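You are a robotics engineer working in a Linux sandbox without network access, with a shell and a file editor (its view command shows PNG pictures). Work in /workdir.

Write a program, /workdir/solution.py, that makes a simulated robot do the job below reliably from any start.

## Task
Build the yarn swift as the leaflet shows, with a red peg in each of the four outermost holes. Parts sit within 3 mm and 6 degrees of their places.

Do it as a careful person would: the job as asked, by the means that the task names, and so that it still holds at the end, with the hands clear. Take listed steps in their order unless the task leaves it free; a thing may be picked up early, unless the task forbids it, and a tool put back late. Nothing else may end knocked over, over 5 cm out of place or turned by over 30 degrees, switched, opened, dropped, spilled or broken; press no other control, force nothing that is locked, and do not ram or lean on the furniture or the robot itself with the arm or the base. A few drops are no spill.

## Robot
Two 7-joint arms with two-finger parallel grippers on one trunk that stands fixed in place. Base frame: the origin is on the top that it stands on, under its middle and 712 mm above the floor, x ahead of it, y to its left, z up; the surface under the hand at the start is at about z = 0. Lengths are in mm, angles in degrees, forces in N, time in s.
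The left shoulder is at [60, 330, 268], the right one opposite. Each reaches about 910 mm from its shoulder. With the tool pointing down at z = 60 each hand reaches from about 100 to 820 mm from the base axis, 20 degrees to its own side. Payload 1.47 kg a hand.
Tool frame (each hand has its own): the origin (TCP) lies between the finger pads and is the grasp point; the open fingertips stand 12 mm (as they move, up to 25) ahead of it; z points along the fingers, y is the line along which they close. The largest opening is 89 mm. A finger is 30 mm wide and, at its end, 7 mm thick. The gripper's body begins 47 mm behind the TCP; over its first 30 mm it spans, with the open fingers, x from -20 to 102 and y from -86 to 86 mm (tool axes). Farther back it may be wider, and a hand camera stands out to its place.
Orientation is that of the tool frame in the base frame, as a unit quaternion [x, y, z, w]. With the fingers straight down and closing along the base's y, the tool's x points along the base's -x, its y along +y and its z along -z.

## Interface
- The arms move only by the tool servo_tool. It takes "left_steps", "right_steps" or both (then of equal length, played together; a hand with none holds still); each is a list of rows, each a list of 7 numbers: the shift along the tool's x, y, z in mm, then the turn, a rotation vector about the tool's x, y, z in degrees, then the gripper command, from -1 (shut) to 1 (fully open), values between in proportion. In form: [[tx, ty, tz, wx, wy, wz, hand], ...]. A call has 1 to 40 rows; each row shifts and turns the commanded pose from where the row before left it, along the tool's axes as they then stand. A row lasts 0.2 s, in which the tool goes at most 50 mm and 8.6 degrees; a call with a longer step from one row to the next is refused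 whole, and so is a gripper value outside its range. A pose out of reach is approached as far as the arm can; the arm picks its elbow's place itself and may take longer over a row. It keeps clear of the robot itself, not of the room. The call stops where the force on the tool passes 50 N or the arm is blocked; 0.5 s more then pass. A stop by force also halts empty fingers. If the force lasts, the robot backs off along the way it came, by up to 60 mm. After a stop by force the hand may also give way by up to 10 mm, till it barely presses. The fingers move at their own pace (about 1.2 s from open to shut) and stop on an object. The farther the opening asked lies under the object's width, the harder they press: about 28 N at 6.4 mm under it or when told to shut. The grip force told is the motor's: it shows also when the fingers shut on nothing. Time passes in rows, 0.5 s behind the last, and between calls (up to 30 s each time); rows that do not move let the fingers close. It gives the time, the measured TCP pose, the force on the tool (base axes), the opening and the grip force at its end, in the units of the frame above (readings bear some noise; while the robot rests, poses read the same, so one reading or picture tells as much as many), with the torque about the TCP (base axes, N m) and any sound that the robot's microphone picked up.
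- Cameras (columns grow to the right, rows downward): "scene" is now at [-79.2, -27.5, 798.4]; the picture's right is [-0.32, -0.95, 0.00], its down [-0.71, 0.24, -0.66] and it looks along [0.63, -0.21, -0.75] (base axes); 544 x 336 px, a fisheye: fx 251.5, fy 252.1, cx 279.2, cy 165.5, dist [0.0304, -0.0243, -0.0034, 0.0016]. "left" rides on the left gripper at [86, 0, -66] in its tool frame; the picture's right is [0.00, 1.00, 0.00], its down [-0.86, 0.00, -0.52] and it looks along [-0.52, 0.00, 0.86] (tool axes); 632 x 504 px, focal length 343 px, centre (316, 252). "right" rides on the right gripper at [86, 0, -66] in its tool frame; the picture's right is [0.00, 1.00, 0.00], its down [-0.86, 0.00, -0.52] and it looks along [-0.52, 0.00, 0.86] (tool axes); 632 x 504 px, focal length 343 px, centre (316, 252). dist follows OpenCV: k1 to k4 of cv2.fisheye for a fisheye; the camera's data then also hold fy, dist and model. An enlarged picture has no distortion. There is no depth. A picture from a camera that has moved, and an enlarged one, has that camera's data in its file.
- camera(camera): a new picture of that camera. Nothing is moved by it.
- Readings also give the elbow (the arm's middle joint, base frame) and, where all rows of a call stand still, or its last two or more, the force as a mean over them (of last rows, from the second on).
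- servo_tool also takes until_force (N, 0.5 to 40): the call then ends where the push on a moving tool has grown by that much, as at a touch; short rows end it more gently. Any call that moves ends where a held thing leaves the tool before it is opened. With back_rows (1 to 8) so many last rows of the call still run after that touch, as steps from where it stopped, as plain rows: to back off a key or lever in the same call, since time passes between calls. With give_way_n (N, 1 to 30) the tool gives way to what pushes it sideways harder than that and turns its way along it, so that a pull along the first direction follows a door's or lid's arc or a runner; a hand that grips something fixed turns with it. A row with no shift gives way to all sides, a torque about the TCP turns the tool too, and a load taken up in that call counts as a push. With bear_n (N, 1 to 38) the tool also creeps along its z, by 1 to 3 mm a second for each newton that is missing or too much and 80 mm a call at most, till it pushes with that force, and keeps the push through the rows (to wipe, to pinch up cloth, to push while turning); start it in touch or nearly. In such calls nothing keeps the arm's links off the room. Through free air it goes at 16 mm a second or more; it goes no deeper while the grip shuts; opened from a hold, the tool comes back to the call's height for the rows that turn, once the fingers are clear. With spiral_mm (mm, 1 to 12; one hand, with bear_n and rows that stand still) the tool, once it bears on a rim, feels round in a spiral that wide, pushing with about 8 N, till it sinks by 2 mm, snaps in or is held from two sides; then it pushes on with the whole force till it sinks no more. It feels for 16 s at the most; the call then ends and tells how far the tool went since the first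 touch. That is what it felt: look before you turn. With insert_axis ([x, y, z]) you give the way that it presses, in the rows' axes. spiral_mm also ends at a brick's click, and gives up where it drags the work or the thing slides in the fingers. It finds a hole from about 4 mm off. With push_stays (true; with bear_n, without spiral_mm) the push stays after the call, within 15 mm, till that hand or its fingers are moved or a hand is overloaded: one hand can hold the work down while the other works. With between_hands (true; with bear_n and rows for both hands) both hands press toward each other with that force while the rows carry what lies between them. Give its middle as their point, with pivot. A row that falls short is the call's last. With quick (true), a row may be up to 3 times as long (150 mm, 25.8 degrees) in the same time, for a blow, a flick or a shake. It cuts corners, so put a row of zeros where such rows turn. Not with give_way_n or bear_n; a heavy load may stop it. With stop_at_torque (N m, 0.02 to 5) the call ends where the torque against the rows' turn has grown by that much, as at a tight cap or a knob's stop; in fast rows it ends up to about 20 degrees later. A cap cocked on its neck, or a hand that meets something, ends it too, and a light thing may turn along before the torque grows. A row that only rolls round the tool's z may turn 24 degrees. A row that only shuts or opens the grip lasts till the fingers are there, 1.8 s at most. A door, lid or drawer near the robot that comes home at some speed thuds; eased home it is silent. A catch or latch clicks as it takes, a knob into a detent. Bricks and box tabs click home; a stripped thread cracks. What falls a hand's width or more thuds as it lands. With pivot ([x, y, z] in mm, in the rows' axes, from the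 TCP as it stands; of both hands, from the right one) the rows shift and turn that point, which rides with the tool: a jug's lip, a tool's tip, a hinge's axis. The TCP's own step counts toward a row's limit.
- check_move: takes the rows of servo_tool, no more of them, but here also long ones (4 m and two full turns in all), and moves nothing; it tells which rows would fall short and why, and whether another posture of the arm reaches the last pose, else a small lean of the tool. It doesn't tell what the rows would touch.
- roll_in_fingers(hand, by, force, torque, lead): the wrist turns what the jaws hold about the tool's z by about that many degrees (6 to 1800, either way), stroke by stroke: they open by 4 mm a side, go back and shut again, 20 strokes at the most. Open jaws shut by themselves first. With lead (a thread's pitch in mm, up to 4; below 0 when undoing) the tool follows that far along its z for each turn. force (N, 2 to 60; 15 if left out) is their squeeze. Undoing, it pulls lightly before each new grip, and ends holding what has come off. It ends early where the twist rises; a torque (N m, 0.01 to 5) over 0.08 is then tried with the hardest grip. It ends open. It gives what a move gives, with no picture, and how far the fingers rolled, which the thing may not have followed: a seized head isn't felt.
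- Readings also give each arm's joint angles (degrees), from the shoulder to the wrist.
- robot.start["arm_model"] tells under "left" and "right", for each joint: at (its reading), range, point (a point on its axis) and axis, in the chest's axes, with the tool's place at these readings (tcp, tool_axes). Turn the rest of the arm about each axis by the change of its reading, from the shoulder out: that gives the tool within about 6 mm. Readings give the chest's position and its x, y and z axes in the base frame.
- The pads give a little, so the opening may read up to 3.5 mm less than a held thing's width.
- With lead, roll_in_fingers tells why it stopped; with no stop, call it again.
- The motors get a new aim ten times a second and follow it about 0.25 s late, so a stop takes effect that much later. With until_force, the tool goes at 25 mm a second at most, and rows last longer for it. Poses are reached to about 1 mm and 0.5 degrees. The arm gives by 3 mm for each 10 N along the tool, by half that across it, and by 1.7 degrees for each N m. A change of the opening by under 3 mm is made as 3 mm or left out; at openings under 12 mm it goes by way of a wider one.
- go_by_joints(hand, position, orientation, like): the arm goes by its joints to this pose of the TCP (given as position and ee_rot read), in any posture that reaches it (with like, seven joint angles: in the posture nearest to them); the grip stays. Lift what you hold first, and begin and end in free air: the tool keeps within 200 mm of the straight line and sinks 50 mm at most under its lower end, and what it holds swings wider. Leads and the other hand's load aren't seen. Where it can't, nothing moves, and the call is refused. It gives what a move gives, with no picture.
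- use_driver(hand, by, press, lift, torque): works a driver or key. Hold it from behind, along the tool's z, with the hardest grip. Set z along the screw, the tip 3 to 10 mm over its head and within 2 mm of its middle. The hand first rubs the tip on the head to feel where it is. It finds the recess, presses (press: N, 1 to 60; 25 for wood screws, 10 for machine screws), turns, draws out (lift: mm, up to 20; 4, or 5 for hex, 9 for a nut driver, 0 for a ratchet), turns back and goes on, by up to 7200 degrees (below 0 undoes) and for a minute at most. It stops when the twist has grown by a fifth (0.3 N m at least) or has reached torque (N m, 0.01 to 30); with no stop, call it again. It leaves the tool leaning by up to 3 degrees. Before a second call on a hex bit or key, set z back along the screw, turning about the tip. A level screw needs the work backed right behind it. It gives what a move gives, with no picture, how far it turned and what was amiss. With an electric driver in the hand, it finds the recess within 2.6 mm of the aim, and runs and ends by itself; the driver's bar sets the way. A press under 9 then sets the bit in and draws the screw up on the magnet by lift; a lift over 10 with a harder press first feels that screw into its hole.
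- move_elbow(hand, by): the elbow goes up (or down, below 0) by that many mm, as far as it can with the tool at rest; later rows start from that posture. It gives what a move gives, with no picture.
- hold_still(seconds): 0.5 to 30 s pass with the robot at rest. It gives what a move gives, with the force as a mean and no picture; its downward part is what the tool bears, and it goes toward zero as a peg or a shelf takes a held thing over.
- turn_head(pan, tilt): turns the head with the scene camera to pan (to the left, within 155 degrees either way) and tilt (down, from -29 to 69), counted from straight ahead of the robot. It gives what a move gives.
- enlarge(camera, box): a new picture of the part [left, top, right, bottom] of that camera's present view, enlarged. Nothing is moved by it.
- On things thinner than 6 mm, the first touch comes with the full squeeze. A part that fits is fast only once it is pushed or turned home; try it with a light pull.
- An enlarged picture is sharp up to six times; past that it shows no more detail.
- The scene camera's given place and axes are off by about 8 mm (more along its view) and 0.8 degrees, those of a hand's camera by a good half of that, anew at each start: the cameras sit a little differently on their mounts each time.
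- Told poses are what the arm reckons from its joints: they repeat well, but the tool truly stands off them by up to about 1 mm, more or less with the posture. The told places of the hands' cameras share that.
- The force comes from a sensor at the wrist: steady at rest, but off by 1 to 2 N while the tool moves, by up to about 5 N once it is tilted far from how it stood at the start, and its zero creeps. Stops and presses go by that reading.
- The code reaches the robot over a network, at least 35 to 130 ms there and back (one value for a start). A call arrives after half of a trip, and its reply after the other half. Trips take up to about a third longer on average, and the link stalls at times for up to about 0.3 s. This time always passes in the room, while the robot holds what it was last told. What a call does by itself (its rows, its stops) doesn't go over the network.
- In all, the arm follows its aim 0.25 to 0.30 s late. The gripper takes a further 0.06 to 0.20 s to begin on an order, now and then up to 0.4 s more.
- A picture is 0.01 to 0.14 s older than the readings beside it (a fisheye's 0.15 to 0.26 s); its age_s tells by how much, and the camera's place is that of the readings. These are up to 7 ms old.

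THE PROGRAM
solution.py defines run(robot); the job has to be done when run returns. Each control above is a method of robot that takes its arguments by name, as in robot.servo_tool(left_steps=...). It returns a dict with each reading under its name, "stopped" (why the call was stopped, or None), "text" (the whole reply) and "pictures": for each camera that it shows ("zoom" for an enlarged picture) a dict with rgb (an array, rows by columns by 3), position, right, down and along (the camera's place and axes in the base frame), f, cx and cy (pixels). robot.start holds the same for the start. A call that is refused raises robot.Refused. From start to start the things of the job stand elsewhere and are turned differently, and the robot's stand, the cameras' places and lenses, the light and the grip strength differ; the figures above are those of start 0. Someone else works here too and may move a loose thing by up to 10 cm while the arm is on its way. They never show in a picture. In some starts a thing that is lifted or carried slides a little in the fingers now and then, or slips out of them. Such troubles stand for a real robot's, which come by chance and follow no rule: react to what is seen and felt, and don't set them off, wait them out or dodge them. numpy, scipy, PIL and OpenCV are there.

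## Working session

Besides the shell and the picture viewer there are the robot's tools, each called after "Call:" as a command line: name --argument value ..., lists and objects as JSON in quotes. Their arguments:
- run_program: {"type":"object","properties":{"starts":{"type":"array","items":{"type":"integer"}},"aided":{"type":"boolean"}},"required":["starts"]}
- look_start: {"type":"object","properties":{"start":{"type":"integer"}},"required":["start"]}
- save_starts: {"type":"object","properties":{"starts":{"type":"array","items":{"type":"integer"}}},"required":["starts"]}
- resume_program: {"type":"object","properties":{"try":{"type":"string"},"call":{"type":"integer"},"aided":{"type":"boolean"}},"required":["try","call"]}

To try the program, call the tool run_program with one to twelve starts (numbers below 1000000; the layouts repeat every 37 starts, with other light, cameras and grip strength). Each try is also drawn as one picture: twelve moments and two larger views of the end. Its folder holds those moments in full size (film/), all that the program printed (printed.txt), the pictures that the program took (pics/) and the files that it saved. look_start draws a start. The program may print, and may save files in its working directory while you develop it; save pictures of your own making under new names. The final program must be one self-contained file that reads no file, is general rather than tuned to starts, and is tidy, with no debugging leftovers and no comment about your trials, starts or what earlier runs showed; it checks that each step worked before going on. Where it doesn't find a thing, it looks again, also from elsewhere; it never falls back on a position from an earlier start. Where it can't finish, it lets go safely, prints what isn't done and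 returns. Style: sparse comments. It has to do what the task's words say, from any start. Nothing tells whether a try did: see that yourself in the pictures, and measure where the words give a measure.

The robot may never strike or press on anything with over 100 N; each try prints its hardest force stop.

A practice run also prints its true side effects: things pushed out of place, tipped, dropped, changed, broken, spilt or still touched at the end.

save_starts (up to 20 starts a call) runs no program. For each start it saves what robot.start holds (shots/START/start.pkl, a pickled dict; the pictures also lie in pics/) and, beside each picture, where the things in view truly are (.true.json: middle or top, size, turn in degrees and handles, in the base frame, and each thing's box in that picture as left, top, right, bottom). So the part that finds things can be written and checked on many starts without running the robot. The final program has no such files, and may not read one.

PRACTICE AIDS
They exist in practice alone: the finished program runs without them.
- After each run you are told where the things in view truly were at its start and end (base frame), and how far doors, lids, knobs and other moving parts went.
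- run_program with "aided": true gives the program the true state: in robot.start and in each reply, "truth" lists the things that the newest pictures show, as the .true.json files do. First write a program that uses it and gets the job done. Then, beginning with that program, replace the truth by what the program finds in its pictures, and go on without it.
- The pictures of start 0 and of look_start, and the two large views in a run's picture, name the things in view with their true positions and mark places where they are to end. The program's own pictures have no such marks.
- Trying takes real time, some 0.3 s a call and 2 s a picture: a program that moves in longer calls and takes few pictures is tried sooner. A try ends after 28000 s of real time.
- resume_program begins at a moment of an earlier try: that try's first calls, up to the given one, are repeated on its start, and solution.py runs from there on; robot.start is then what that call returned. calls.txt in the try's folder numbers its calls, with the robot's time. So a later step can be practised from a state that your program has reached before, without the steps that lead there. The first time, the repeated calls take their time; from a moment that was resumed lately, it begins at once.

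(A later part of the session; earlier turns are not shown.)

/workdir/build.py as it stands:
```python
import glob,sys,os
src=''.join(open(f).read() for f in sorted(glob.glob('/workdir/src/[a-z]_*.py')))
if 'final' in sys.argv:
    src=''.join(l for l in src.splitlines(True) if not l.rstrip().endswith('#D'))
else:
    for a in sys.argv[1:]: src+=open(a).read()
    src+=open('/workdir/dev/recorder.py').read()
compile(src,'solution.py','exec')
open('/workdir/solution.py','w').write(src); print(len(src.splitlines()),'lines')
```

```bash
cd /workdir && diff -r src src_bak13 && python build.py final && cp solution.py dev/final_067.py && diff dev/final_058.py solution.py; grep -nE "note\(|truth|open\(|pickle|#D" solution.py; awk 'length>100' solution.py | wc -l; python -c "import solution"
```

```text
1985 lines
977c977,978
<         self.false_finds, self.setbacks = [], 0
---
>         self.false_finds = []
>         self.most_built = self.setbacks = self.undoings = 0
1265a1267,1270
>     def pegs_in(self, bar):
>         return [peg for peg in self.built_parts()[6:]
>                 if abs(apply(inv(bar.pose), peg.centre)[1]) < 30]
> 
1495,1496c1500,1501
<             pegs = [peg for peg in built[6:] if abs(apply(inv(bar.pose), peg.centre)[1]) < 30]
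<             stages.append(([bar] + pegs, [bar] + pegs, (0.5, 0.5, 0.3, 0.5, 2, 1)))
---
>             group = [bar] + self.pegs_in(bar)
>             stages.append((group, group, (0.5, 0.5, 0.3, 0.5, 2, 1)))
1854a1860,1879
>     def uncover(self, part):
>         """Takes off the pegs and the arms to get at a part that was seen under them before."""
>         def is_under(pose):
>             room = [self.room_for(seat) for seat in self.stack[3:]]
>             return pose[2, 3] < 48 and not is_clear([pose], part.shape.body, room, 90)
> 
>         bars = self.built_parts()[4:6]
>         seen = any(shape is part.shape and is_under(pose) for shape, pose in self.false_finds)
>         if not (bars and seen and self.undoings < 2 and (part.pose is None or is_under(part.pose))):
>             return False
>         print(f"Taking the arms off again to get at a {part.name}")
>         self.undoings += 1
>         self.most_built, self.setbacks, self.false_finds = 0, 0, []
>         if all(map(self.set_aside, sum(sorted(map(self.pegs_in, bars), key=len), []))):
>             while bars and self.set_aside(bars.pop()):
>                 self.take_stock(self.survey())
>                 if part.pose is not None and (self.set_aside(part) or self.drag(part)):
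>                     break
>         return True
> 
1873c1898
<                 return self.hunt(part)
---
>                 return self.hunt(part) or self.uncover(part)
1881c1906,1907
<                     or self.drag(part)):
---
>                     or self.drag(part)
>                     or self.uncover(part)):
1925c1951
<         fresh, record = True, 0
---
>         fresh = True
1928,1929c1954,1955
<             if len(self.built_parts()) > record:
<                 record, self.setbacks = len(self.built_parts()), 0
---
>             if len(self.built_parts()) > self.most_built:
>                 self.most_built, self.setbacks = len(self.built_parts()), 0
0
```

Call:
run_program --starts '[137,138,139,140,141,142,143,144,145,146,147,148]'

```text
start 137: the program ran to its end; ended at 2813 s after 1954 calls; force stops 0; side effects: none; picture: runs/067_start137/film.png
truly, at the start (base frame, mm): swift cross foot middle [301.0, 136.0, 17.0], turned 179.0 degrees; swift collar middle [285.0, 2.0, 17.0], turned 122.0 degrees; plain swift arm middle [150.0, -55.0, 15.0], turned -90.0 degrees; teal swift arm middle [178.0, -528.0, 15.0], turned -80.0 degrees; swift peg middle [255.0, -480.0, 53.0], turned -90.0 degrees; swift peg middle [255.0, -565.0, 53.0], turned -90.0 degrees; swift peg middle [345.0, -480.0, 53.0], turned -90.0 degrees; swift peg middle [345.0, -565.0, 53.0], turned -90.0 degrees; jute pouch middle [635.0, 7.0, 310.0], turned -90.0 degrees; twine roll middle [623.0, -233.0, 246.0], turned -90.0 degrees; twine roll middle [623.0, -233.0, 322.0], turned -90.0 degrees; yarn swift leaflet middle [510.0, -250.0, 133.0], turned -90.0 degrees; big clear tub middle [623.0, -297.0, 296.0], turned -90.0 degrees; twine roll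 middle [623.0, -297.0, 246.0], turned -90.0 degrees; twine roll middle [623.0, -297.0, 322.0], turned -90.0 degrees; big tub lid middle [623.0, -297.0, 394.0], turned -90.0 degrees
truly, at the end (base frame, mm): swift cross foot middle [289.0, -241.0, 18.0], turned 178.0 degrees; swift spindle middle [288.0, -242.0, 54.0], turned -127.0 degrees; swift collar middle [288.0, -241.0, 41.0], turned 82.0 degrees; plain swift arm middle [287.0, -242.0, 61.0], turned 132.0 degrees; teal swift arm middle [287.0, -242.0, 61.0], turned 42.0 degrees; swift peg middle [634.0, 465.0, 13.0], turned -125.0 degrees; swift peg middle [-92.0, 59.0, 11.0], turned -158.0 degrees; swift peg middle [375.0, -110.0, 16.0], turned 151.0 degrees; swift peg middle [133.0, -437.0, 14.0], turned -35.0 degrees; coloured pencil middle [610.0, -601.0, 308.0], turned -133.0 degrees; coloured pencil middle [617.0, -571.0, 307.0], turned 117.0 degrees; coloured pencil middle [616.0, -628.0, 307.0], turned -155.0 degrees; jute pouch middle [635.0, -592.0, 310.0], turned -90.0 degrees; paper towel roll middle [590.0, 533.0, 302.0], turned 90.0 degrees; coloured pencil middle [654.0, -583.0, 310.0], turned -10.0 degrees; twine roll middle [623.0, -361.0, 322.0], turned -90.0 degrees
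truly, parts that move: left socket flap turns from 0 (shut) to 95 (open) degrees: -0 at the start, -0 to -0 on the way, -0 at the end
Looking again: stopped in row 8 (right hand): the held thing left the tool; the commanded pose is now the measured one
Looking again: the collar isn't where it was seen
Looking again: the swift isn't as it was seen
Taking the arms off again to get at a peg
Looking again: stopped in row 5 (right hand): the held thing left the tool; the commanded pose is now the measured one
Taking the arms off again to get at a peg
Looking again: stopped in row 2 (right hand): the arm was blocked (arm near the robot's body); the commanded pose is now the measured one
Looking again: stopped in row 8 (right hand): the held thing left the tool; the commanded pose is now the measured one
Looking again: stopped in row 5 (right hand): the held thing left the tool; the commanded pose is now the measured one
Stopped: too many attempts have failed
Not done: peg, peg, peg, peg, the last check.

start 138: the program ran to its end; ended at 502 s after 355 calls; force stops 0; side effects: none; picture: runs/067_start138/film.png
truly, at the start (base frame, mm): swift cross foot middle [377.0, 211.0, 17.0], turned -86.0 degrees; swift spindle middle [255.0, 150.0, 50.0], turned -90.0 degrees; swift collar middle [246.0, 89.0, 17.0], turned 101.0 degrees; plain swift arm middle [150.0, 45.0, 15.0], turned -90.0 degrees; teal swift arm middle [171.0, -465.0, 15.0], turned -98.0 degrees; swift peg middle [255.0, -380.0, 53.0], turned -90.0 degrees; swift peg middle [255.0, -465.0, 53.0], turned -90.0 degrees; swift peg middle [345.0, -380.0, 53.0], turned -90.0 degrees; swift peg middle [345.0, -465.0, 53.0], turned -90.0 degrees; twine roll middle [624.0, -133.0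, 322.0], turned -90.0 degrees; felt pen middle [612.0, 76.0, 298.0], turned 56.0 degrees; twine roll middle [624.0, -133.0, 246.0], turned -90.0 degrees; felt pen middle [612.0, 105.0, 302.0], turned 50.0 degrees; felt pen middle [629.0, 87.0, 295.0], turned -165.0 degrees; felt pen middle [612.0, 120.0, 302.0], turned -99.0 degrees; twine roll middle [624.0, -197.0, 322.0], turned -90.0 degrees
truly, at the end (base frame, mm): swift cross foot middle [284.0, -151.0, 18.0], turned -180.0 degrees; swift spindle middle [285.0, -151.0, 54.0], turned -122.0 degrees; swift collar middle [284.0, -151.0, 41.0], turned 69.0 degrees; plain swift arm middle [284.0, -150.0, 61.0], turned 135.0 degrees; teal swift arm middle [285.0, -150.0, 61.0], turned 45.0 degrees; swift peg middle [168.0, -266.0, 103.0], turned -46.0 degrees; swift peg middle [168.0, -33.0, 101.0], turned 15.0 degrees; swift peg middle [402.0, -34.0, 99.0], turned -45.0 degrees; swift peg middle [401.0, -268.0, 101.0], turned -60.0 degrees; felt pen middle [613.0, 136.0, 298.0], turned -100.0 degrees; felt pen middle [612.0, 120.0, 302.0], turned -99.0 degrees; felt pen middle [612.0, 105.0, 302.0], turned 50.0 degrees; felt pen middle [612.0, 76.0, 298.0], turned 56.0 degrees; felt pen middle [629.0, 87.0, 295.0], turned -165.0 degrees; jute pouch middle [635.0, 107.0, 310.0], turned -90.0 degrees; sealed crayon case middle [625.0, 337.0, 422.0], turned -90.0 degrees
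The yarn swift is built.

start 139: the program ran to its end; ended at 506 s after 351 calls; force stops 0; side effects: none; picture: runs/067_start139/film.png
truly, at the start (base frame, mm): swift cross foot middle [397.0, 70.0, 17.0], turned 9.0 degrees; swift collar middle [323.0, -46.0, 17.0], turned 104.0 degrees; plain swift arm middle [150.0, -55.0, 15.0], turned -90.0 degrees; teal swift arm middle [202.0, -414.0, 15.0], turned -177.0 degrees; swift peg middle [255.0, -480.0, 53.0], turned -90.0 degrees; swift peg middle [255.0, -565.0, 53.0], turned -90.0 degrees; swift peg middle [345.0, -480.0, 53.0], turned -90.0 degrees; swift peg middle [345.0, -565.0, 53.0], turned -90.0 degrees; jute pouch middle [635.0, 7.0, 310.0], turned -90.0 degrees; twine roll middle [624.0, -233.0, 246.0], turned -90.0 degrees; twine roll middle [624.0, -233.0, 322.0], turned -90.0 degrees; yarn swift leaflet middle [510.0, -250.0, 133.0], turned -90.0 degrees; sealed crayon case middle [625.0, 237.0, 422.0], turned -90.0 degrees; big clear tub middle [624.0, -297.0, 296.0], turned -90.0 degrees; twine roll middle [624.0, -297.0, 246.0], turned -90.0 degrees; twine roll middle [624.0, -297.0, 322.0], turned -90.0 degrees
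truly, at the end (base frame, mm): swift cross foot middle [285.0, -250.0, 18.0], turned 0.0 degrees; swift spindle middle [286.0, -249.0, 54.0], turned -133.0 degrees; swift collar middle [285.0, -249.0, 41.0], turned 72.0 degrees; plain swift arm middle [286.0, -249.0, 61.0], turned 134.0 degrees; teal swift arm middle [286.0, -248.0, 61.0], turned -136.0 degrees; swift peg middle [171.0, -130.0, 101.0], turned 15.0 degrees; swift peg middle [404.0, -133.0, 99.0], turned -35.0 degrees; swift peg middle [401.0, -367.0, 101.0], turned -61.0 degrees; felt pen middle [612.0, 5.0, 302.0], turned 50.0 degrees; felt pen middle [612.0, -24.0, 298.0], turned 56.0 degrees; jute pouch middle [635.0, 7.0, 310.0], turned -90.0 degrees; paper towel roll middle [590.0, 533.0, 302.0], turned 90.0 degrees; sealed crayon case middle [625.0, 237.0, 422.0], turned -90.0 degrees; twine roll middle [624.0, -233.0, 322.0], turned -90.0 degrees; twine roll middle [624.0, -233.0, 246.0], turned -90.0 degrees; left socket flap middle [579.0, 500.0, 4.0], turned to -0.0 degrees (shut 0.0, open 95.0)
truly, parts that move: left socket flap turns from 0 (shut) to 95 (open) degrees: -0 at the start, -0 to -0 on the way, -0 at the end
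The yarn swift is built.

start 140: the program ran to its end; ended at 538 s after 379 calls; force stops 0; side effects: none; picture: runs/067_start140/film.png
truly, at the start (base frame, mm): swift cross foot middle [383.0, 81.0, 18.0], turned -116.0 degrees; swift spindle middle [255.0, 50.0, 50.0], turned -90.0 degrees; swift collar middle [371.0, -169.0, 17.0], turned 33.0 degrees; plain swift arm middle [158.0, 9.0, 15.0], turned 75.0 degrees; teal swift arm middle [182.0, -571.0, 15.0], turned 91.0 degrees; swift peg middle [255.0, -480.0, 53.0], turned -90.0 degrees; swift peg middle [255.0, -565.0, 53.0], turned -90.0 degrees; swift peg middle [345.0, -565.0, 53.0], turned -90.0 degrees; felt pen middle [612.0, 5.0, 302.0], turned 50.0 degrees; felt pen middle [612.0, 20.0, 302.0], turned -99.0 degrees; felt pen middle [613.0, 36.0, 298.0], turned -100.0 degrees; felt pen middle [629.0, -13.0, 295.0], turned -165.0 degrees; felt pen middle [623.0, 43.0, 298.0], turned 55.0 degrees; jute pouch middle [635.0, 7.0, 310.0], turned -90.0 degrees; twine roll middle [624.0, -233.0, 322.0], turned -90.0 degrees; twine roll middle [624.0, -233.0, 246.0], turned -90.0 degrees
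truly, at the end (base frame, mm): swift cross foot middle [285.0, -250.0, 18.0], turned -180.0 degrees; swift spindle middle [286.0, -249.0, 54.0], turned -135.0 degrees; swift collar middle [285.0, -250.0, 41.0], turned 18.0 degrees; plain swift arm middle [286.0, -249.0, 61.0], turned -45.0 degrees; teal swift arm middle [286.0, -249.0, 61.0], turned -135.0 degrees; swift peg middle [169.0, -132.0, 101.0], turned 15.0 degrees; swift peg middle [403.0, -133.0, 99.0], turned -29.0 degrees; swift peg middle [402.0, -366.0, 101.0], turned -60.0 degrees; felt pen middle [612.0, 20.0, 302.0], turned -99.0 degrees; felt pen middle [612.0, 5.0, 302.0], turned 50.0 degrees; felt pen middle [612.0, -24.0, 298.0], turned 56.0 degrees; jute pouch middle [635.0, 7.0, 310.0], turned -90.0 degrees; paper towel roll middle [590.0, 533.0, 302.0], turned 90.0 degrees; sealed crayon case middle [625.0, 237.0, 422.0], turned -90.0 degrees; twine roll middle [624.0, -233.0, 246.0], turned -90.0 degrees; left socket flap middle [578.0, 500.0, 4.0], turned to -0.0 degrees (shut 0.0, open 95.0)
truly, parts that move: left socket flap turns from 0 (shut) to 95 (open) degrees: -0 at the start, -0 to -0 on the way, -0 at the end
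Looking again: the collar isn't where it was seen
The yarn swift is built.

start 141: the program ran to its end; ended at 1143 s after 668 calls; force stops 0; side effects: none; picture: runs/067_start141/film.png
truly, at the start (base frame, mm): swift cross foot middle [416.0, 194.0, 17.0], turned -169.0 degrees; swift spindle middle [255.0, 150.0, 50.0], turned -90.0 degrees; swift collar middle [211.0, 242.0, 15.0], turned -115.0 degrees; plain swift arm middle [150.0, 45.0, 15.0], turned -90.0 degrees; teal swift arm middle [175.0, -461.0, 15.0], turned -102.0 degrees; swift peg middle [255.0, -380.0, 53.0], turned -90.0 degrees; swift peg middle [255.0, -465.0, 53.0], turned -90.0 degrees; swift peg middle [345.0, -380.0, 53.0], turned -90.0 degrees; swift peg middle [345.0, -465.0, 53.0], turned -90.0 degrees; twine roll middle [624.0, -133.0, 322.0], turned -90.0 degrees; twine roll middle [624.0, -133.0, 246.0], turned -90.0 degrees; felt pen middle [612.0, 76.0, 298.0], turned 56.0 degrees; twine roll middle [624.0, -197.0, 322.0], turned -90.0 degrees; big clear tub middle [624.0, -197.0, 296.0], turned -90.0 degrees; felt pen middle [612.0, 105.0, 302.0], turned 50.0 degrees; yarn swift leaflet middle [510.0, -150.0, 133.0], turned -90.0 degrees
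truly, at the end (base frame, mm): swift cross foot middle [284.0, -150.0, 18.0], turned 180.0 degrees; plain swift arm middle [284.0, -149.0, 61.0], turned 135.0 degrees; teal swift arm middle [284.0, -149.0, 61.0], turned 45.0 degrees; swift peg middle [402.0, -33.0, 99.0], turned 114.0 degrees; swift peg middle [255.0, -465.0, 53.0], turned -90.0 degrees; swift peg middle [167.0, -265.0, 103.0], turned -42.0 degrees; swift bottom foot middle [285.0, -150.0, 18.0], turned -90.0 degrees; swift project board middle [265.0, -150.0, 14.0], turned -90.0 degrees; paper towel roll middle [590.0, 633.0, 302.0], turned 90.0 degrees; yarn swift leaflet middle [510.0, -150.0, 133.0], turned -90.0 degrees; sealed crayon case middle [625.0, 337.0, 422.0], turned -90.0 degrees
Looking again: there is no way to the collar
Looking again: the peg isn't where it was put
Stopped: too many attempts have failed
Not done: peg, peg, the last check.

start 142: the program ran to its end; ended at 539 s after 387 calls; force stops 0; side effects: none; picture: runs/067_start142/film.png
truly, at the start (base frame, mm): swift cross foot middle [385.0, -7.0, 18.0], turned 131.0 degrees; swift spindle middle [255.0, -50.0, 50.0], turned -90.0 degrees; swift collar middle [355.0, -335.0, 17.0], turned 102.0 degrees; plain swift arm middle [150.0, -155.0, 15.0], turned -90.0 degrees; teal swift arm middle [150.0, -545.0, 15.0], turned -90.0 degrees; swift peg middle [255.0, -580.0, 53.0], turned -90.0 degrees; swift peg middle [255.0, -665.0, 53.0], turned -90.0 degrees; swift peg middle [345.0, -580.0, 53.0], turned -90.0 degrees; swift peg middle [345.0, -665.0, 53.0], turned -90.0 degrees; felt pen middle [613.0, -64.0, 298.0], turned -100.0 degrees; felt pen middle [612.0, -80.0, 302.0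], turned -99.0 degrees; felt pen middle [612.0, -95.0, 302.0], turned 50.0 degrees; felt pen middle [625.0, -99.0, 298.0], turned -103.0 degrees; felt pen middle [612.0, -124.0, 298.0], turned 56.0 degrees; jute pouch middle [635.0, -93.0, 310.0], turned -90.0 degrees; felt pen middle [629.0, -113.0, 295.0], turned -165.0 degrees
truly, at the end (base frame, mm): swift cross foot middle [285.0, -350.0, 18.0], turned 0.0 degrees; swift spindle middle [285.0, -350.0, 54.0], turned -149.0 degrees; swift collar middle [285.0, -350.0, 41.0], turned 91.0 degrees; plain swift arm middle [285.0, -350.0, 61.0], turned 135.0 degrees; teal swift arm middle [285.0, -350.0, 61.0], turned 45.0 degrees; swift peg middle [401.0, -234.0, 101.0], turned -15.0 degrees; swift peg middle [401.0, -467.0, 101.0], turned -45.0 degrees; swift peg middle [168.0, -467.0, 101.0], turned -105.0 degrees; swift peg middle [167.0, -233.0, 101.0], turned 1.0 degrees; coloured pencil middle [610.0, -663.0, 308.0], turned -167.0 degrees; coloured pencil middle [610.0, -701.0, 308.0], turned -133.0 degrees; coloured pencil middle [610.0, -721.0, 308.0], turned -146.0 degrees; coloured pencil middle [617.0, -671.0, 307.0], turned 117.0 degrees; coloured pencil middle [616.0, -728.0, 307.0], turned -155.0 degrees; paper towel roll middle [590.0, 433.0, 302.0], turned 90.0 degrees; coloured pencil middle [623.0, -714.0, 305.0], turned 143.0 degrees
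truly, parts that move: left socket flap turns from 0 (shut) to 95 (open) degrees: -0 at the start, -0 to -0 on the way, -0 at the end
The yarn swift is built.

start 143: the program ran to its end; ended at 1882 s after 1288 calls; force stops 0; side effects: none; picture: runs/067_start143/film.png
truly, at the start (base frame, mm): swift cross foot middle [397.0, 3.0, 18.0], turned -123.0 degrees; swift spindle middle [255.0, -50.0, 50.0], turned -90.0 degrees; swift collar middle [346.0, -403.0, 17.0], turned 3.0 degrees; plain swift arm middle [150.0, -155.0, 15.0], turned -90.0 degrees; teal swift arm middle [153.0, -607.0, 15.0], turned 71.0 degrees; swift peg middle [255.0, -580.0, 53.0], turned -90.0 degrees; swift peg middle [255.0, -665.0, 53.0], turned -90.0 degrees; swift peg middle [345.0, -580.0, 53.0], turned -90.0 degrees; swift peg middle [345.0, -665.0, 53.0], turned -90.0 degrees; jute pouch middle [635.0, -93.0, 310.0], turned -90.0 degrees; sealed crayon case middle [625.0, 136.0, 422.0], turned -90.0 degrees; twine roll middle [623.0, -333.0, 322.0], turned -90.0 degrees; twine roll middle [623.0, -333.0, 246.0], turned -90.0 degrees; yarn swift leaflet middle [510.0, -350.0, 133.0], turned -90.0 degrees; big clear tub middle [623.0, -397.0, 296.0], turned -90.0 degrees; twine roll middle [623.0, -397.0, 322.0], turned -90.0 degrees
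truly, at the end (base frame, mm): swift cross foot middle [285.0, -350.0, 18.0], turned -180.0 degrees; swift spindle middle [285.0, -350.0, 54.0], turned -147.0 degrees; swift collar middle [285.0, -350.0, 41.0], turned 17.0 degrees; plain swift arm middle [285.0, -350.0, 61.0], turned 135.0 degrees; teal swift arm middle [284.0, -350.0, 61.0], turned -135.0 degrees; swift peg middle [400.0, -462.0, 16.0], turned -2.0 degrees; swift peg middle [400.0, -234.0, 103.0], turned -1.0 degrees; swift peg middle [401.0, -467.0, 101.0], turned -62.0 degrees; paper towel roll middle [590.0, 433.0, 302.0], turned 90.0 degrees; jute pouch middle [635.0, -93.0, 310.0], turned -90.0 degrees; sealed crayon case middle [625.0, 136.0, 422.0], turned -90.0 degrees; left socket flap middle [579.0, 400.0, 4.0], turned to -0.0 degrees (shut 0.0, open 95.0); twine roll middle [623.0, -333.0, 246.0], turned -90.0 degrees; yarn swift leaflet middle [510.0, -350.0, 133.0], turned -90.0 degrees
truly, parts that move: left socket flap turns from 0 (shut) to 95 (open) degrees: -0 at the start, -0 to -0 on the way, -0 at the end
Looking again: stopped in row 6 (right hand): the held thing left the tool; the commanded pose is now the measured one
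Looking again: stopped in row 11 (right hand): the held thing left the tool; the commanded pose is now the measured one
Taking the arms off again to get at a peg
Taking the arms off again to get at a peg
Looking again: stopped in row 4 (right hand): the held thing left the tool; the commanded pose is now the measured one
Not done: peg.

start 144: the program ran to its end; ended at 531 s after 379 calls; force stops 0; side effects: none; picture: runs/067_start144/film.png
truly, at the start (base frame, mm): swift cross foot middle [337.0, -48.0, 18.0], turned -79.0 degrees; swift collar middle [224.0, -179.0, 17.0], turned 41.0 degrees; plain swift arm middle [150.0, -155.0, 15.0], turned -90.0 degrees; teal swift arm middle [150.0, -545.0, 15.0], turned -90.0 degrees; swift peg middle [255.0, -580.0, 53.0], turned -90.0 degrees; swift peg middle [255.0, -665.0, 53.0], turned -90.0 degrees; swift peg middle [345.0, -580.0, 53.0], turned -90.0 degrees; swift peg middle [345.0, -665.0, 53.0], turned -90.0 degrees; felt pen middle [612.0, -80.0, 302.0], turned -99.0 degrees; felt pen middle [612.0, -95.0, 302.0], turned 50.0 degrees; felt pen middle [612.0, -124.0, 298.0], turned 56.0 degrees; jute pouch middle [635.0, -93.0, 310.0], turned -90.0 degrees; sealed crayon case middle [625.0, 136.0, 422.0], turned -90.0 degrees; twine roll middle [623.0, -333.0, 322.0], turned -90.0 degrees; twine roll middle [623.0, -333.0, 246.0], turned -90.0 degrees; yarn swift leaflet middle [510.0, -350.0, 133.0], turned -90.0 degrees
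truly, at the end (base frame, mm): swift cross foot middle [285.0, -350.0, 18.0], turned 179.0 degrees; swift spindle middle [285.0, -350.0, 54.0], turned -149.0 degrees; swift collar middle [285.0, -350.0, 41.0], turned -16.0 degrees; plain swift arm middle [286.0, -350.0, 61.0], turned 135.0 degrees; teal swift arm middle [286.0, -349.0, 61.0], turned 45.0 degrees; swift peg middle [403.0, -233.0, 99.0], turned -2.0 degrees; swift peg middle [402.0, -466.0, 101.0], turned -44.0 degrees; swift peg middle [169.0, -466.0, 103.0], turned -105.0 degrees; swift peg middle [169.0, -233.0, 101.0], turned -1.0 degrees; coloured pencil middle [610.0, -701.0, 308.0], turned -133.0 degrees; coloured pencil middle [617.0, -671.0, 307.0], turned 117.0 degrees; coloured pencil middle [616.0, -728.0, 307.0], turned -155.0 degrees; paper towel roll middle [590.0, 433.0, 302.0], turned 90.0 degrees; jute pouch middle [635.0, -692.0, 310.0], turned -90.0 degrees; coloured pencil middle [654.0, -683.0, 310.0], turned -10.0 degrees; felt pen middle [611.0, -882.0, 305.0], turned -52.0 degrees
truly, parts that move: left socket flap turns from 0 (shut) to 95 (open) degrees: -0 at the start, -0 to -0 on the way, -0 at the end
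Looking again: the fingers didn't shut on what they were to take
The yarn swift is built.

start 145: the program ran to its end; ended at 575 s after 407 calls; force stops 0; side effects: none; picture: runs/067_start145/film.png
truly, at the start (base frame, mm): swift cross foot middle [370.0, 6.0, 18.0], turned 42.0 degrees; swift spindle middle [255.0, -50.0, 50.0], turned -90.0 degrees; swift collar middle [355.0, -265.0, 17.0], turned 74.0 degrees; plain swift arm middle [150.0, -155.0, 15.0], turned -90.0 degrees; teal swift arm middle [150.0, -545.0, 15.0], turned -90.0 degrees; swift peg middle [255.0, -580.0, 53.0], turned -90.0 degrees; swift peg middle [255.0, -665.0, 53.0], turned -90.0 degrees; swift peg middle [345.0, -580.0, 53.0], turned -90.0 degrees; swift peg middle [345.0, -665.0, 53.0], turned -90.0 degrees; felt pen middle [612.0, -80.0, 302.0], turned -99.0 degrees; jute pouch middle [635.0, -93.0, 310.0], turned -90.0 degrees; sealed crayon case middle [625.0, 137.0, 422.0], turned -90.0 degrees; twine roll middle [624.0, -333.0, 322.0], turned -90.0 degrees; twine roll middle [624.0, -333.0, 246.0], turned -90.0 degrees; yarn swift leaflet middle [510.0, -350.0, 133.0], turned -90.0 degrees; big clear tub middle [624.0, -397.0, 296.0], turned -90.0 degrees
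truly, at the end (base frame, mm): swift cross foot middle [285.0, -350.0, 18.0], turned 0.0 degrees; swift spindle middle [285.0, -350.0, 54.0], turned -149.0 degrees; swift collar middle [285.0, -350.0, 41.0], turned 37.0 degrees; plain swift arm middle [286.0, -350.0, 61.0], turned 135.0 degrees; teal swift arm middle [285.0, -350.0, 61.0], turned 45.0 degrees; swift peg middle [402.0, -233.0, 101.0], turned -15.0 degrees; swift peg middle [402.0, -467.0, 101.0], turned -45.0 degrees; swift peg middle [168.0, -466.0, 101.0], turned -105.0 degrees; swift peg middle [169.0, -234.0, 101.0], turned 0.0 degrees; coloured pencil middle [610.0, -701.0, 308.0], turned -133.0 degrees; coloured pencil middle [610.0, -720.0, 308.0], turned -146.0 degrees; coloured pencil middle [617.0, -670.0, 307.0], turned 117.0 degrees; coloured pencil middle [616.0, -728.0, 307.0], turned -155.0 degrees; paper towel roll middle [590.0, 433.0, 302.0], turned 90.0 degrees; jute pouch middle [635.0, -692.0, 310.0], turned -90.0 degrees; coloured pencil middle [654.0, -683.0, 310.0], turned -10.0 degrees
truly, parts that move: left socket flap turns from 0 (shut) to 95 (open) degrees: -0 at the start, -0 to -0 on the way, -0 at the end
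Looking again: the collar isn't where it was seen
Looking again: stopped in row 4 (right hand): the held thing left the tool; the commanded pose is now the measured one
The yarn swift is built.

start 146: the program ran to its end; ended at 490 s after 355 calls; force stops 0; side effects: none; picture: runs/067_start146/film.png
truly, at the start (base frame, mm): swift cross foot middle [334.0, -32.0, 18.0], turned -95.0 degrees; swift collar middle [370.0, -286.0, 17.0], turned -57.0 degrees; plain swift arm middle [169.0, -94.0, 15.0], turned -102.0 degrees; teal swift arm middle [149.0, -569.0, 15.0], turned -86.0 degrees; swift peg middle [255.0, -580.0, 53.0], turned -90.0 degrees; swift peg middle [255.0, -665.0, 53.0], turned -90.0 degrees; swift peg middle [345.0, -580.0, 53.0], turned -90.0 degrees; swift peg middle [345.0, -665.0, 53.0], turned -90.0 degrees; jute pouch middle [635.0, -93.0, 310.0], turned -90.0 degrees; sealed crayon case middle [625.0, 137.0, 422.0], turned -90.0 degrees; twine roll middle [624.0, -333.0, 322.0], turned -90.0 degrees; twine roll middle [624.0, -333.0, 246.0], turned -90.0 degrees; yarn swift leaflet middle [510.0, -350.0, 133.0], turned -90.0 degrees; twine roll middle [624.0, -397.0, 322.0], turned -90.0 degrees; big clear tub middle [624.0, -397.0, 296.0], turned -90.0 degrees; twine roll middle [624.0, -397.0, 246.0], turned -90.0 degrees
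truly, at the end (base frame, mm): swift cross foot middle [285.0, -350.0, 18.0], turned 180.0 degrees; swift spindle middle [285.0, -350.0, 54.0], turned -149.0 degrees; swift collar middle [284.0, -350.0, 41.0], turned -68.0 degrees; plain swift arm middle [285.0, -349.0, 61.0], turned 134.0 degrees; teal swift arm middle [285.0, -349.0, 61.0], turned 45.0 degrees; swift peg middle [168.0, -465.0, 103.0], turned -90.0 degrees; swift peg middle [400.0, -467.0, 101.0], turned -45.0 degrees; swift peg middle [402.0, -232.0, 99.0], turned -28.0 degrees; swift peg middle [169.0, -231.0, 101.0], turned 0.0 degrees; coloured pencil middle [610.0, -701.0, 308.0], turned -133.0 degrees; coloured pencil middle [610.0, -720.0, 308.0], turned -146.0 degrees; coloured pencil middle [617.0, -670.0, 307.0], turned 117.0 degrees; coloured pencil middle [616.0, -728.0, 307.0], turned -155.0 degrees; paper towel roll middle [590.0, 433.0, 302.0], turned 90.0 degrees; jute pouch middle [635.0, -692.0, 310.0], turned -90.0 degrees; coloured pencil middle [654.0, -683.0, 310.0], turned -10.0 degrees
truly, parts that move: left socket flap turns from 0 (shut) to 95 (open) degrees: -0 at the start, -0 to -0 on the way, -0 at the end
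The yarn swift is built.

start 147: the program ran to its end; ended at 527 s after 371 calls; force stops 0; side effects: none; picture: runs/067_start147/film.png
truly, at the start (base frame, mm): swift cross foot middle [376.0, -15.0, 18.0], turned -117.0 degrees; swift spindle middle [255.0, -50.0, 50.0], turned -90.0 degrees; swift collar middle [227.0, -452.0, 17.0], turned -176.0 degrees; plain swift arm middle [168.0, -102.0, 15.0], turned 102.0 degrees; teal swift arm middle [150.0, -545.0, 15.0], turned -90.0 degrees; swift peg middle [255.0, -580.0, 53.0], turned -90.0 degrees; swift peg middle [255.0, -665.0, 53.0], turned -90.0 degrees; swift peg middle [345.0, -580.0, 53.0], turned -90.0 degrees; swift peg middle [345.0, -665.0, 53.0], turned -90.0 degrees; felt pen middle [612.0, -124.0, 298.0], turned 56.0 degrees; jute pouch middle [635.0, -93.0, 310.0], turned -90.0 degrees; sealed crayon case middle [625.0, 137.0, 422.0], turned -90.0 degrees; twine roll middle [624.0, -333.0, 322.0], turned -90.0 degrees; twine roll middle [624.0, -333.0, 246.0], turned -90.0 degrees; twine roll middle [624.0, -397.0, 322.0], turned -90.0 degrees; big tub lid middle [624.0, -397.0, 394.0], turned -90.0 degrees
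truly, at the end (base frame, mm): swift cross foot middle [285.0, -350.0, 18.0], turned 180.0 degrees; swift spindle middle [285.0, -350.0, 54.0], turned -150.0 degrees; swift collar middle [285.0, -350.0, 41.0], turned -130.0 degrees; plain swift arm middle [285.0, -350.0, 61.0], turned -45.0 degrees; teal swift arm middle [285.0, -350.0, 61.0], turned 45.0 degrees; swift peg middle [403.0, -235.0, 101.0], turned -15.0 degrees; swift peg middle [401.0, -468.0, 101.0], turned -43.0 degrees; swift peg middle [168.0, -466.0, 101.0], turned -105.0 degrees; swift peg middle [170.0, -232.0, 101.0], turned -13.0 degrees; coloured pencil middle [610.0, -701.0, 308.0], turned -133.0 degrees; coloured pencil middle [610.0, -720.0, 308.0], turned -146.0 degrees; coloured pencil middle [617.0, -670.0, 307.0], turned 117.0 degrees; coloured pencil middle [616.0, -728.0, 307.0], turned -155.0 degrees; paper towel roll middle [590.0, 433.0, 302.0], turned 90.0 degrees; coloured pencil middle [623.0, -714.0, 305.0], turned 143.0 degrees; jute pouch middle [635.0, -692.0, 310.0], turned -90.0 degrees
truly, parts that move: left socket flap turns from 0 (shut) to 95 (open) degrees: -0 at the start, -0 to -0 on the way, -0 at the end
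Looking again: the collar isn't where it was seen
The yarn swift is built.

start 148: the program ran to its end; ended at 509 s after 345 calls; force stops 0; side effects: none; picture: runs/067_start148/film.png
truly, at the start (base frame, mm): swift cross foot middle [365.0, -140.0, 18.0], turned -90.0 degrees; swift spindle middle [255.0, -100.0, 50.0], turned -90.0 degrees; swift collar middle [223.0, -325.0, 17.0], turned -19.0 degrees; plain swift arm middle [150.0, -205.0, 15.0], turned -90.0 degrees; teal swift arm middle [150.0, -595.0, 15.0], turned -90.0 degrees; swift peg middle [255.0, -630.0, 53.0], turned -90.0 degrees; swift peg middle [255.0, -715.0, 53.0], turned -90.0 degrees; swift peg middle [345.0, -630.0, 53.0], turned -90.0 degrees; swift peg middle [345.0, -715.0, 53.0], turned -90.0 degrees; felt pen middle [613.0, -114.0, 298.0], turned -100.0 degrees; felt pen middle [612.0, -130.0, 302.0], turned -99.0 degrees; felt pen middle [623.0, -108.0, 298.0], turned 55.0 degrees; felt pen middle [612.0, -145.0, 302.0], turned 50.0 degrees; felt pen middle [625.0, -149.0, 298.0], turned -103.0 degrees; felt pen middle [612.0, -174.0, 298.0], turned 56.0 degrees; jute pouch middle [635.0, -143.0, 310.0], turned -90.0 degrees
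truly, at the end (base frame, mm): swift cross foot middle [284.0, -400.0, 18.0], turned -180.0 degrees; swift spindle middle [285.0, -400.0, 54.0], turned -150.0 degrees; swift collar middle [284.0, -400.0, 41.0], turned -45.0 degrees; plain swift arm middle [285.0, -400.0, 61.0], turned 135.0 degrees; teal swift arm middle [285.0, -401.0, 61.0], turned 45.0 degrees; swift peg middle [401.0, -284.0, 101.0], turned -27.0 degrees; swift peg middle [401.0, -517.0, 101.0], turned -61.0 degrees; swift peg middle [168.0, -517.0, 101.0], turned -105.0 degrees; swift peg middle [168.0, -284.0, 101.0], turned -15.0 degrees; coloured pencil middle [610.0, -713.0, 308.0], turned -167.0 degrees; coloured pencil middle [610.0, -751.0, 308.0], turned -133.0 degrees; coloured pencil middle [610.0, -771.0, 308.0], turned -146.0 degrees; paper towel roll middle [590.0, 383.0, 302.0], turned 90.0 degrees; coloured pencil middle [617.0, -721.0, 307.0], turned 117.0 degrees; coloured pencil middle [616.0, -778.0, 307.0], turned -155.0 degrees; coloured pencil middle [623.0, -764.0, 305.0], turned 143.0 degrees
truly, parts that move: left socket flap turns from 0 (shut) to 95 (open) degrees: -0 at the start, -0 to -0 on the way, -0 at the end
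The yarn swift is built.
```

```bash
cd /workdir && ls && wc -l src/*.py
```

```text
build.py
dev
ev.sh
lg.sh
mont.py
pics
runs
shots
solution.py
src
src_bak1
src_bak10
src_bak11
src_bak12
src_bak13
src_bak2
src_bak3
src_bak4
src_bak5
src_bak6
src_bak7
src_bak8
src_bak9
start0
tab.py
  133 src/a_geometry.py
  169 src/b_shapes.py
  176 src/c_vision.py
  173 src/d_search.py
  200 src/e_arm.py
  442 src/f_bench.py
  515 src/g_handle.py
  185 src/h_job.py
   14 src/z_run.py
 2007 total
```

```bash
cd /workdir && for s in 137 141 143; do echo == $s; ls runs/067_start$s; cat runs/067_start$s/printed.txt; wc -l runs/067_start$s/calls.txt; ls runs/067_start$s/pics | wc -l; done
```

```text
== 137
calls.txt
film
film.png
pics
printed.txt
solution.py
Looking again: stopped in row 8 (right hand): the held thing left the tool; the commanded pose is now the measured one
Looking again: the collar isn't where it was seen
Looking again: the swift isn't as it was seen
Taking the arms off again to get at a peg
Looking again: stopped in row 5 (right hand): the held thing left the tool; the commanded pose is now the measured one
Taking the arms off again to get at a peg
Looking again: stopped in row 2 (right hand): the arm was blocked (arm near the robot's body); the commanded pose is now the measured one
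Looking again: stopped in row 8 (right hand): the held thing left the tool; the commanded pose is now the measured one
Looking again: stopped in row 5 (right hand): the held thing left the tool; the commanded pose is now the measured one
Stopped: too many attempts have failed
Not done: peg, peg, peg, peg, the last check.
1954 runs/067_start137/calls.txt
1166
== 141
calls.txt
film
film.png
pics
printed.txt
solution.py
Looking again: there is no way to the collar
Looking again: the peg isn't where it was put
Stopped: too many attempts have failed
Not done: peg, peg, the last check.
668 runs/067_start141/calls.txt
510
== 143
calls.txt
film
film.png
pics
printed.txt
solution.py
Looking again: stopped in row 6 (right hand): the held thing left the tool; the commanded pose is now the measured one
Looking again: stopped in row 11 (right hand): the held thing left the tool; the commanded pose is now the measured one
Taking the arms off again to get at a peg
Taking the arms off again to get at a peg
Looking again: stopped in row 4 (right hand): the held thing left the tool; the commanded pose is now the measured one
Not done: peg.
1288 runs/067_start143/calls.txt
1138
```

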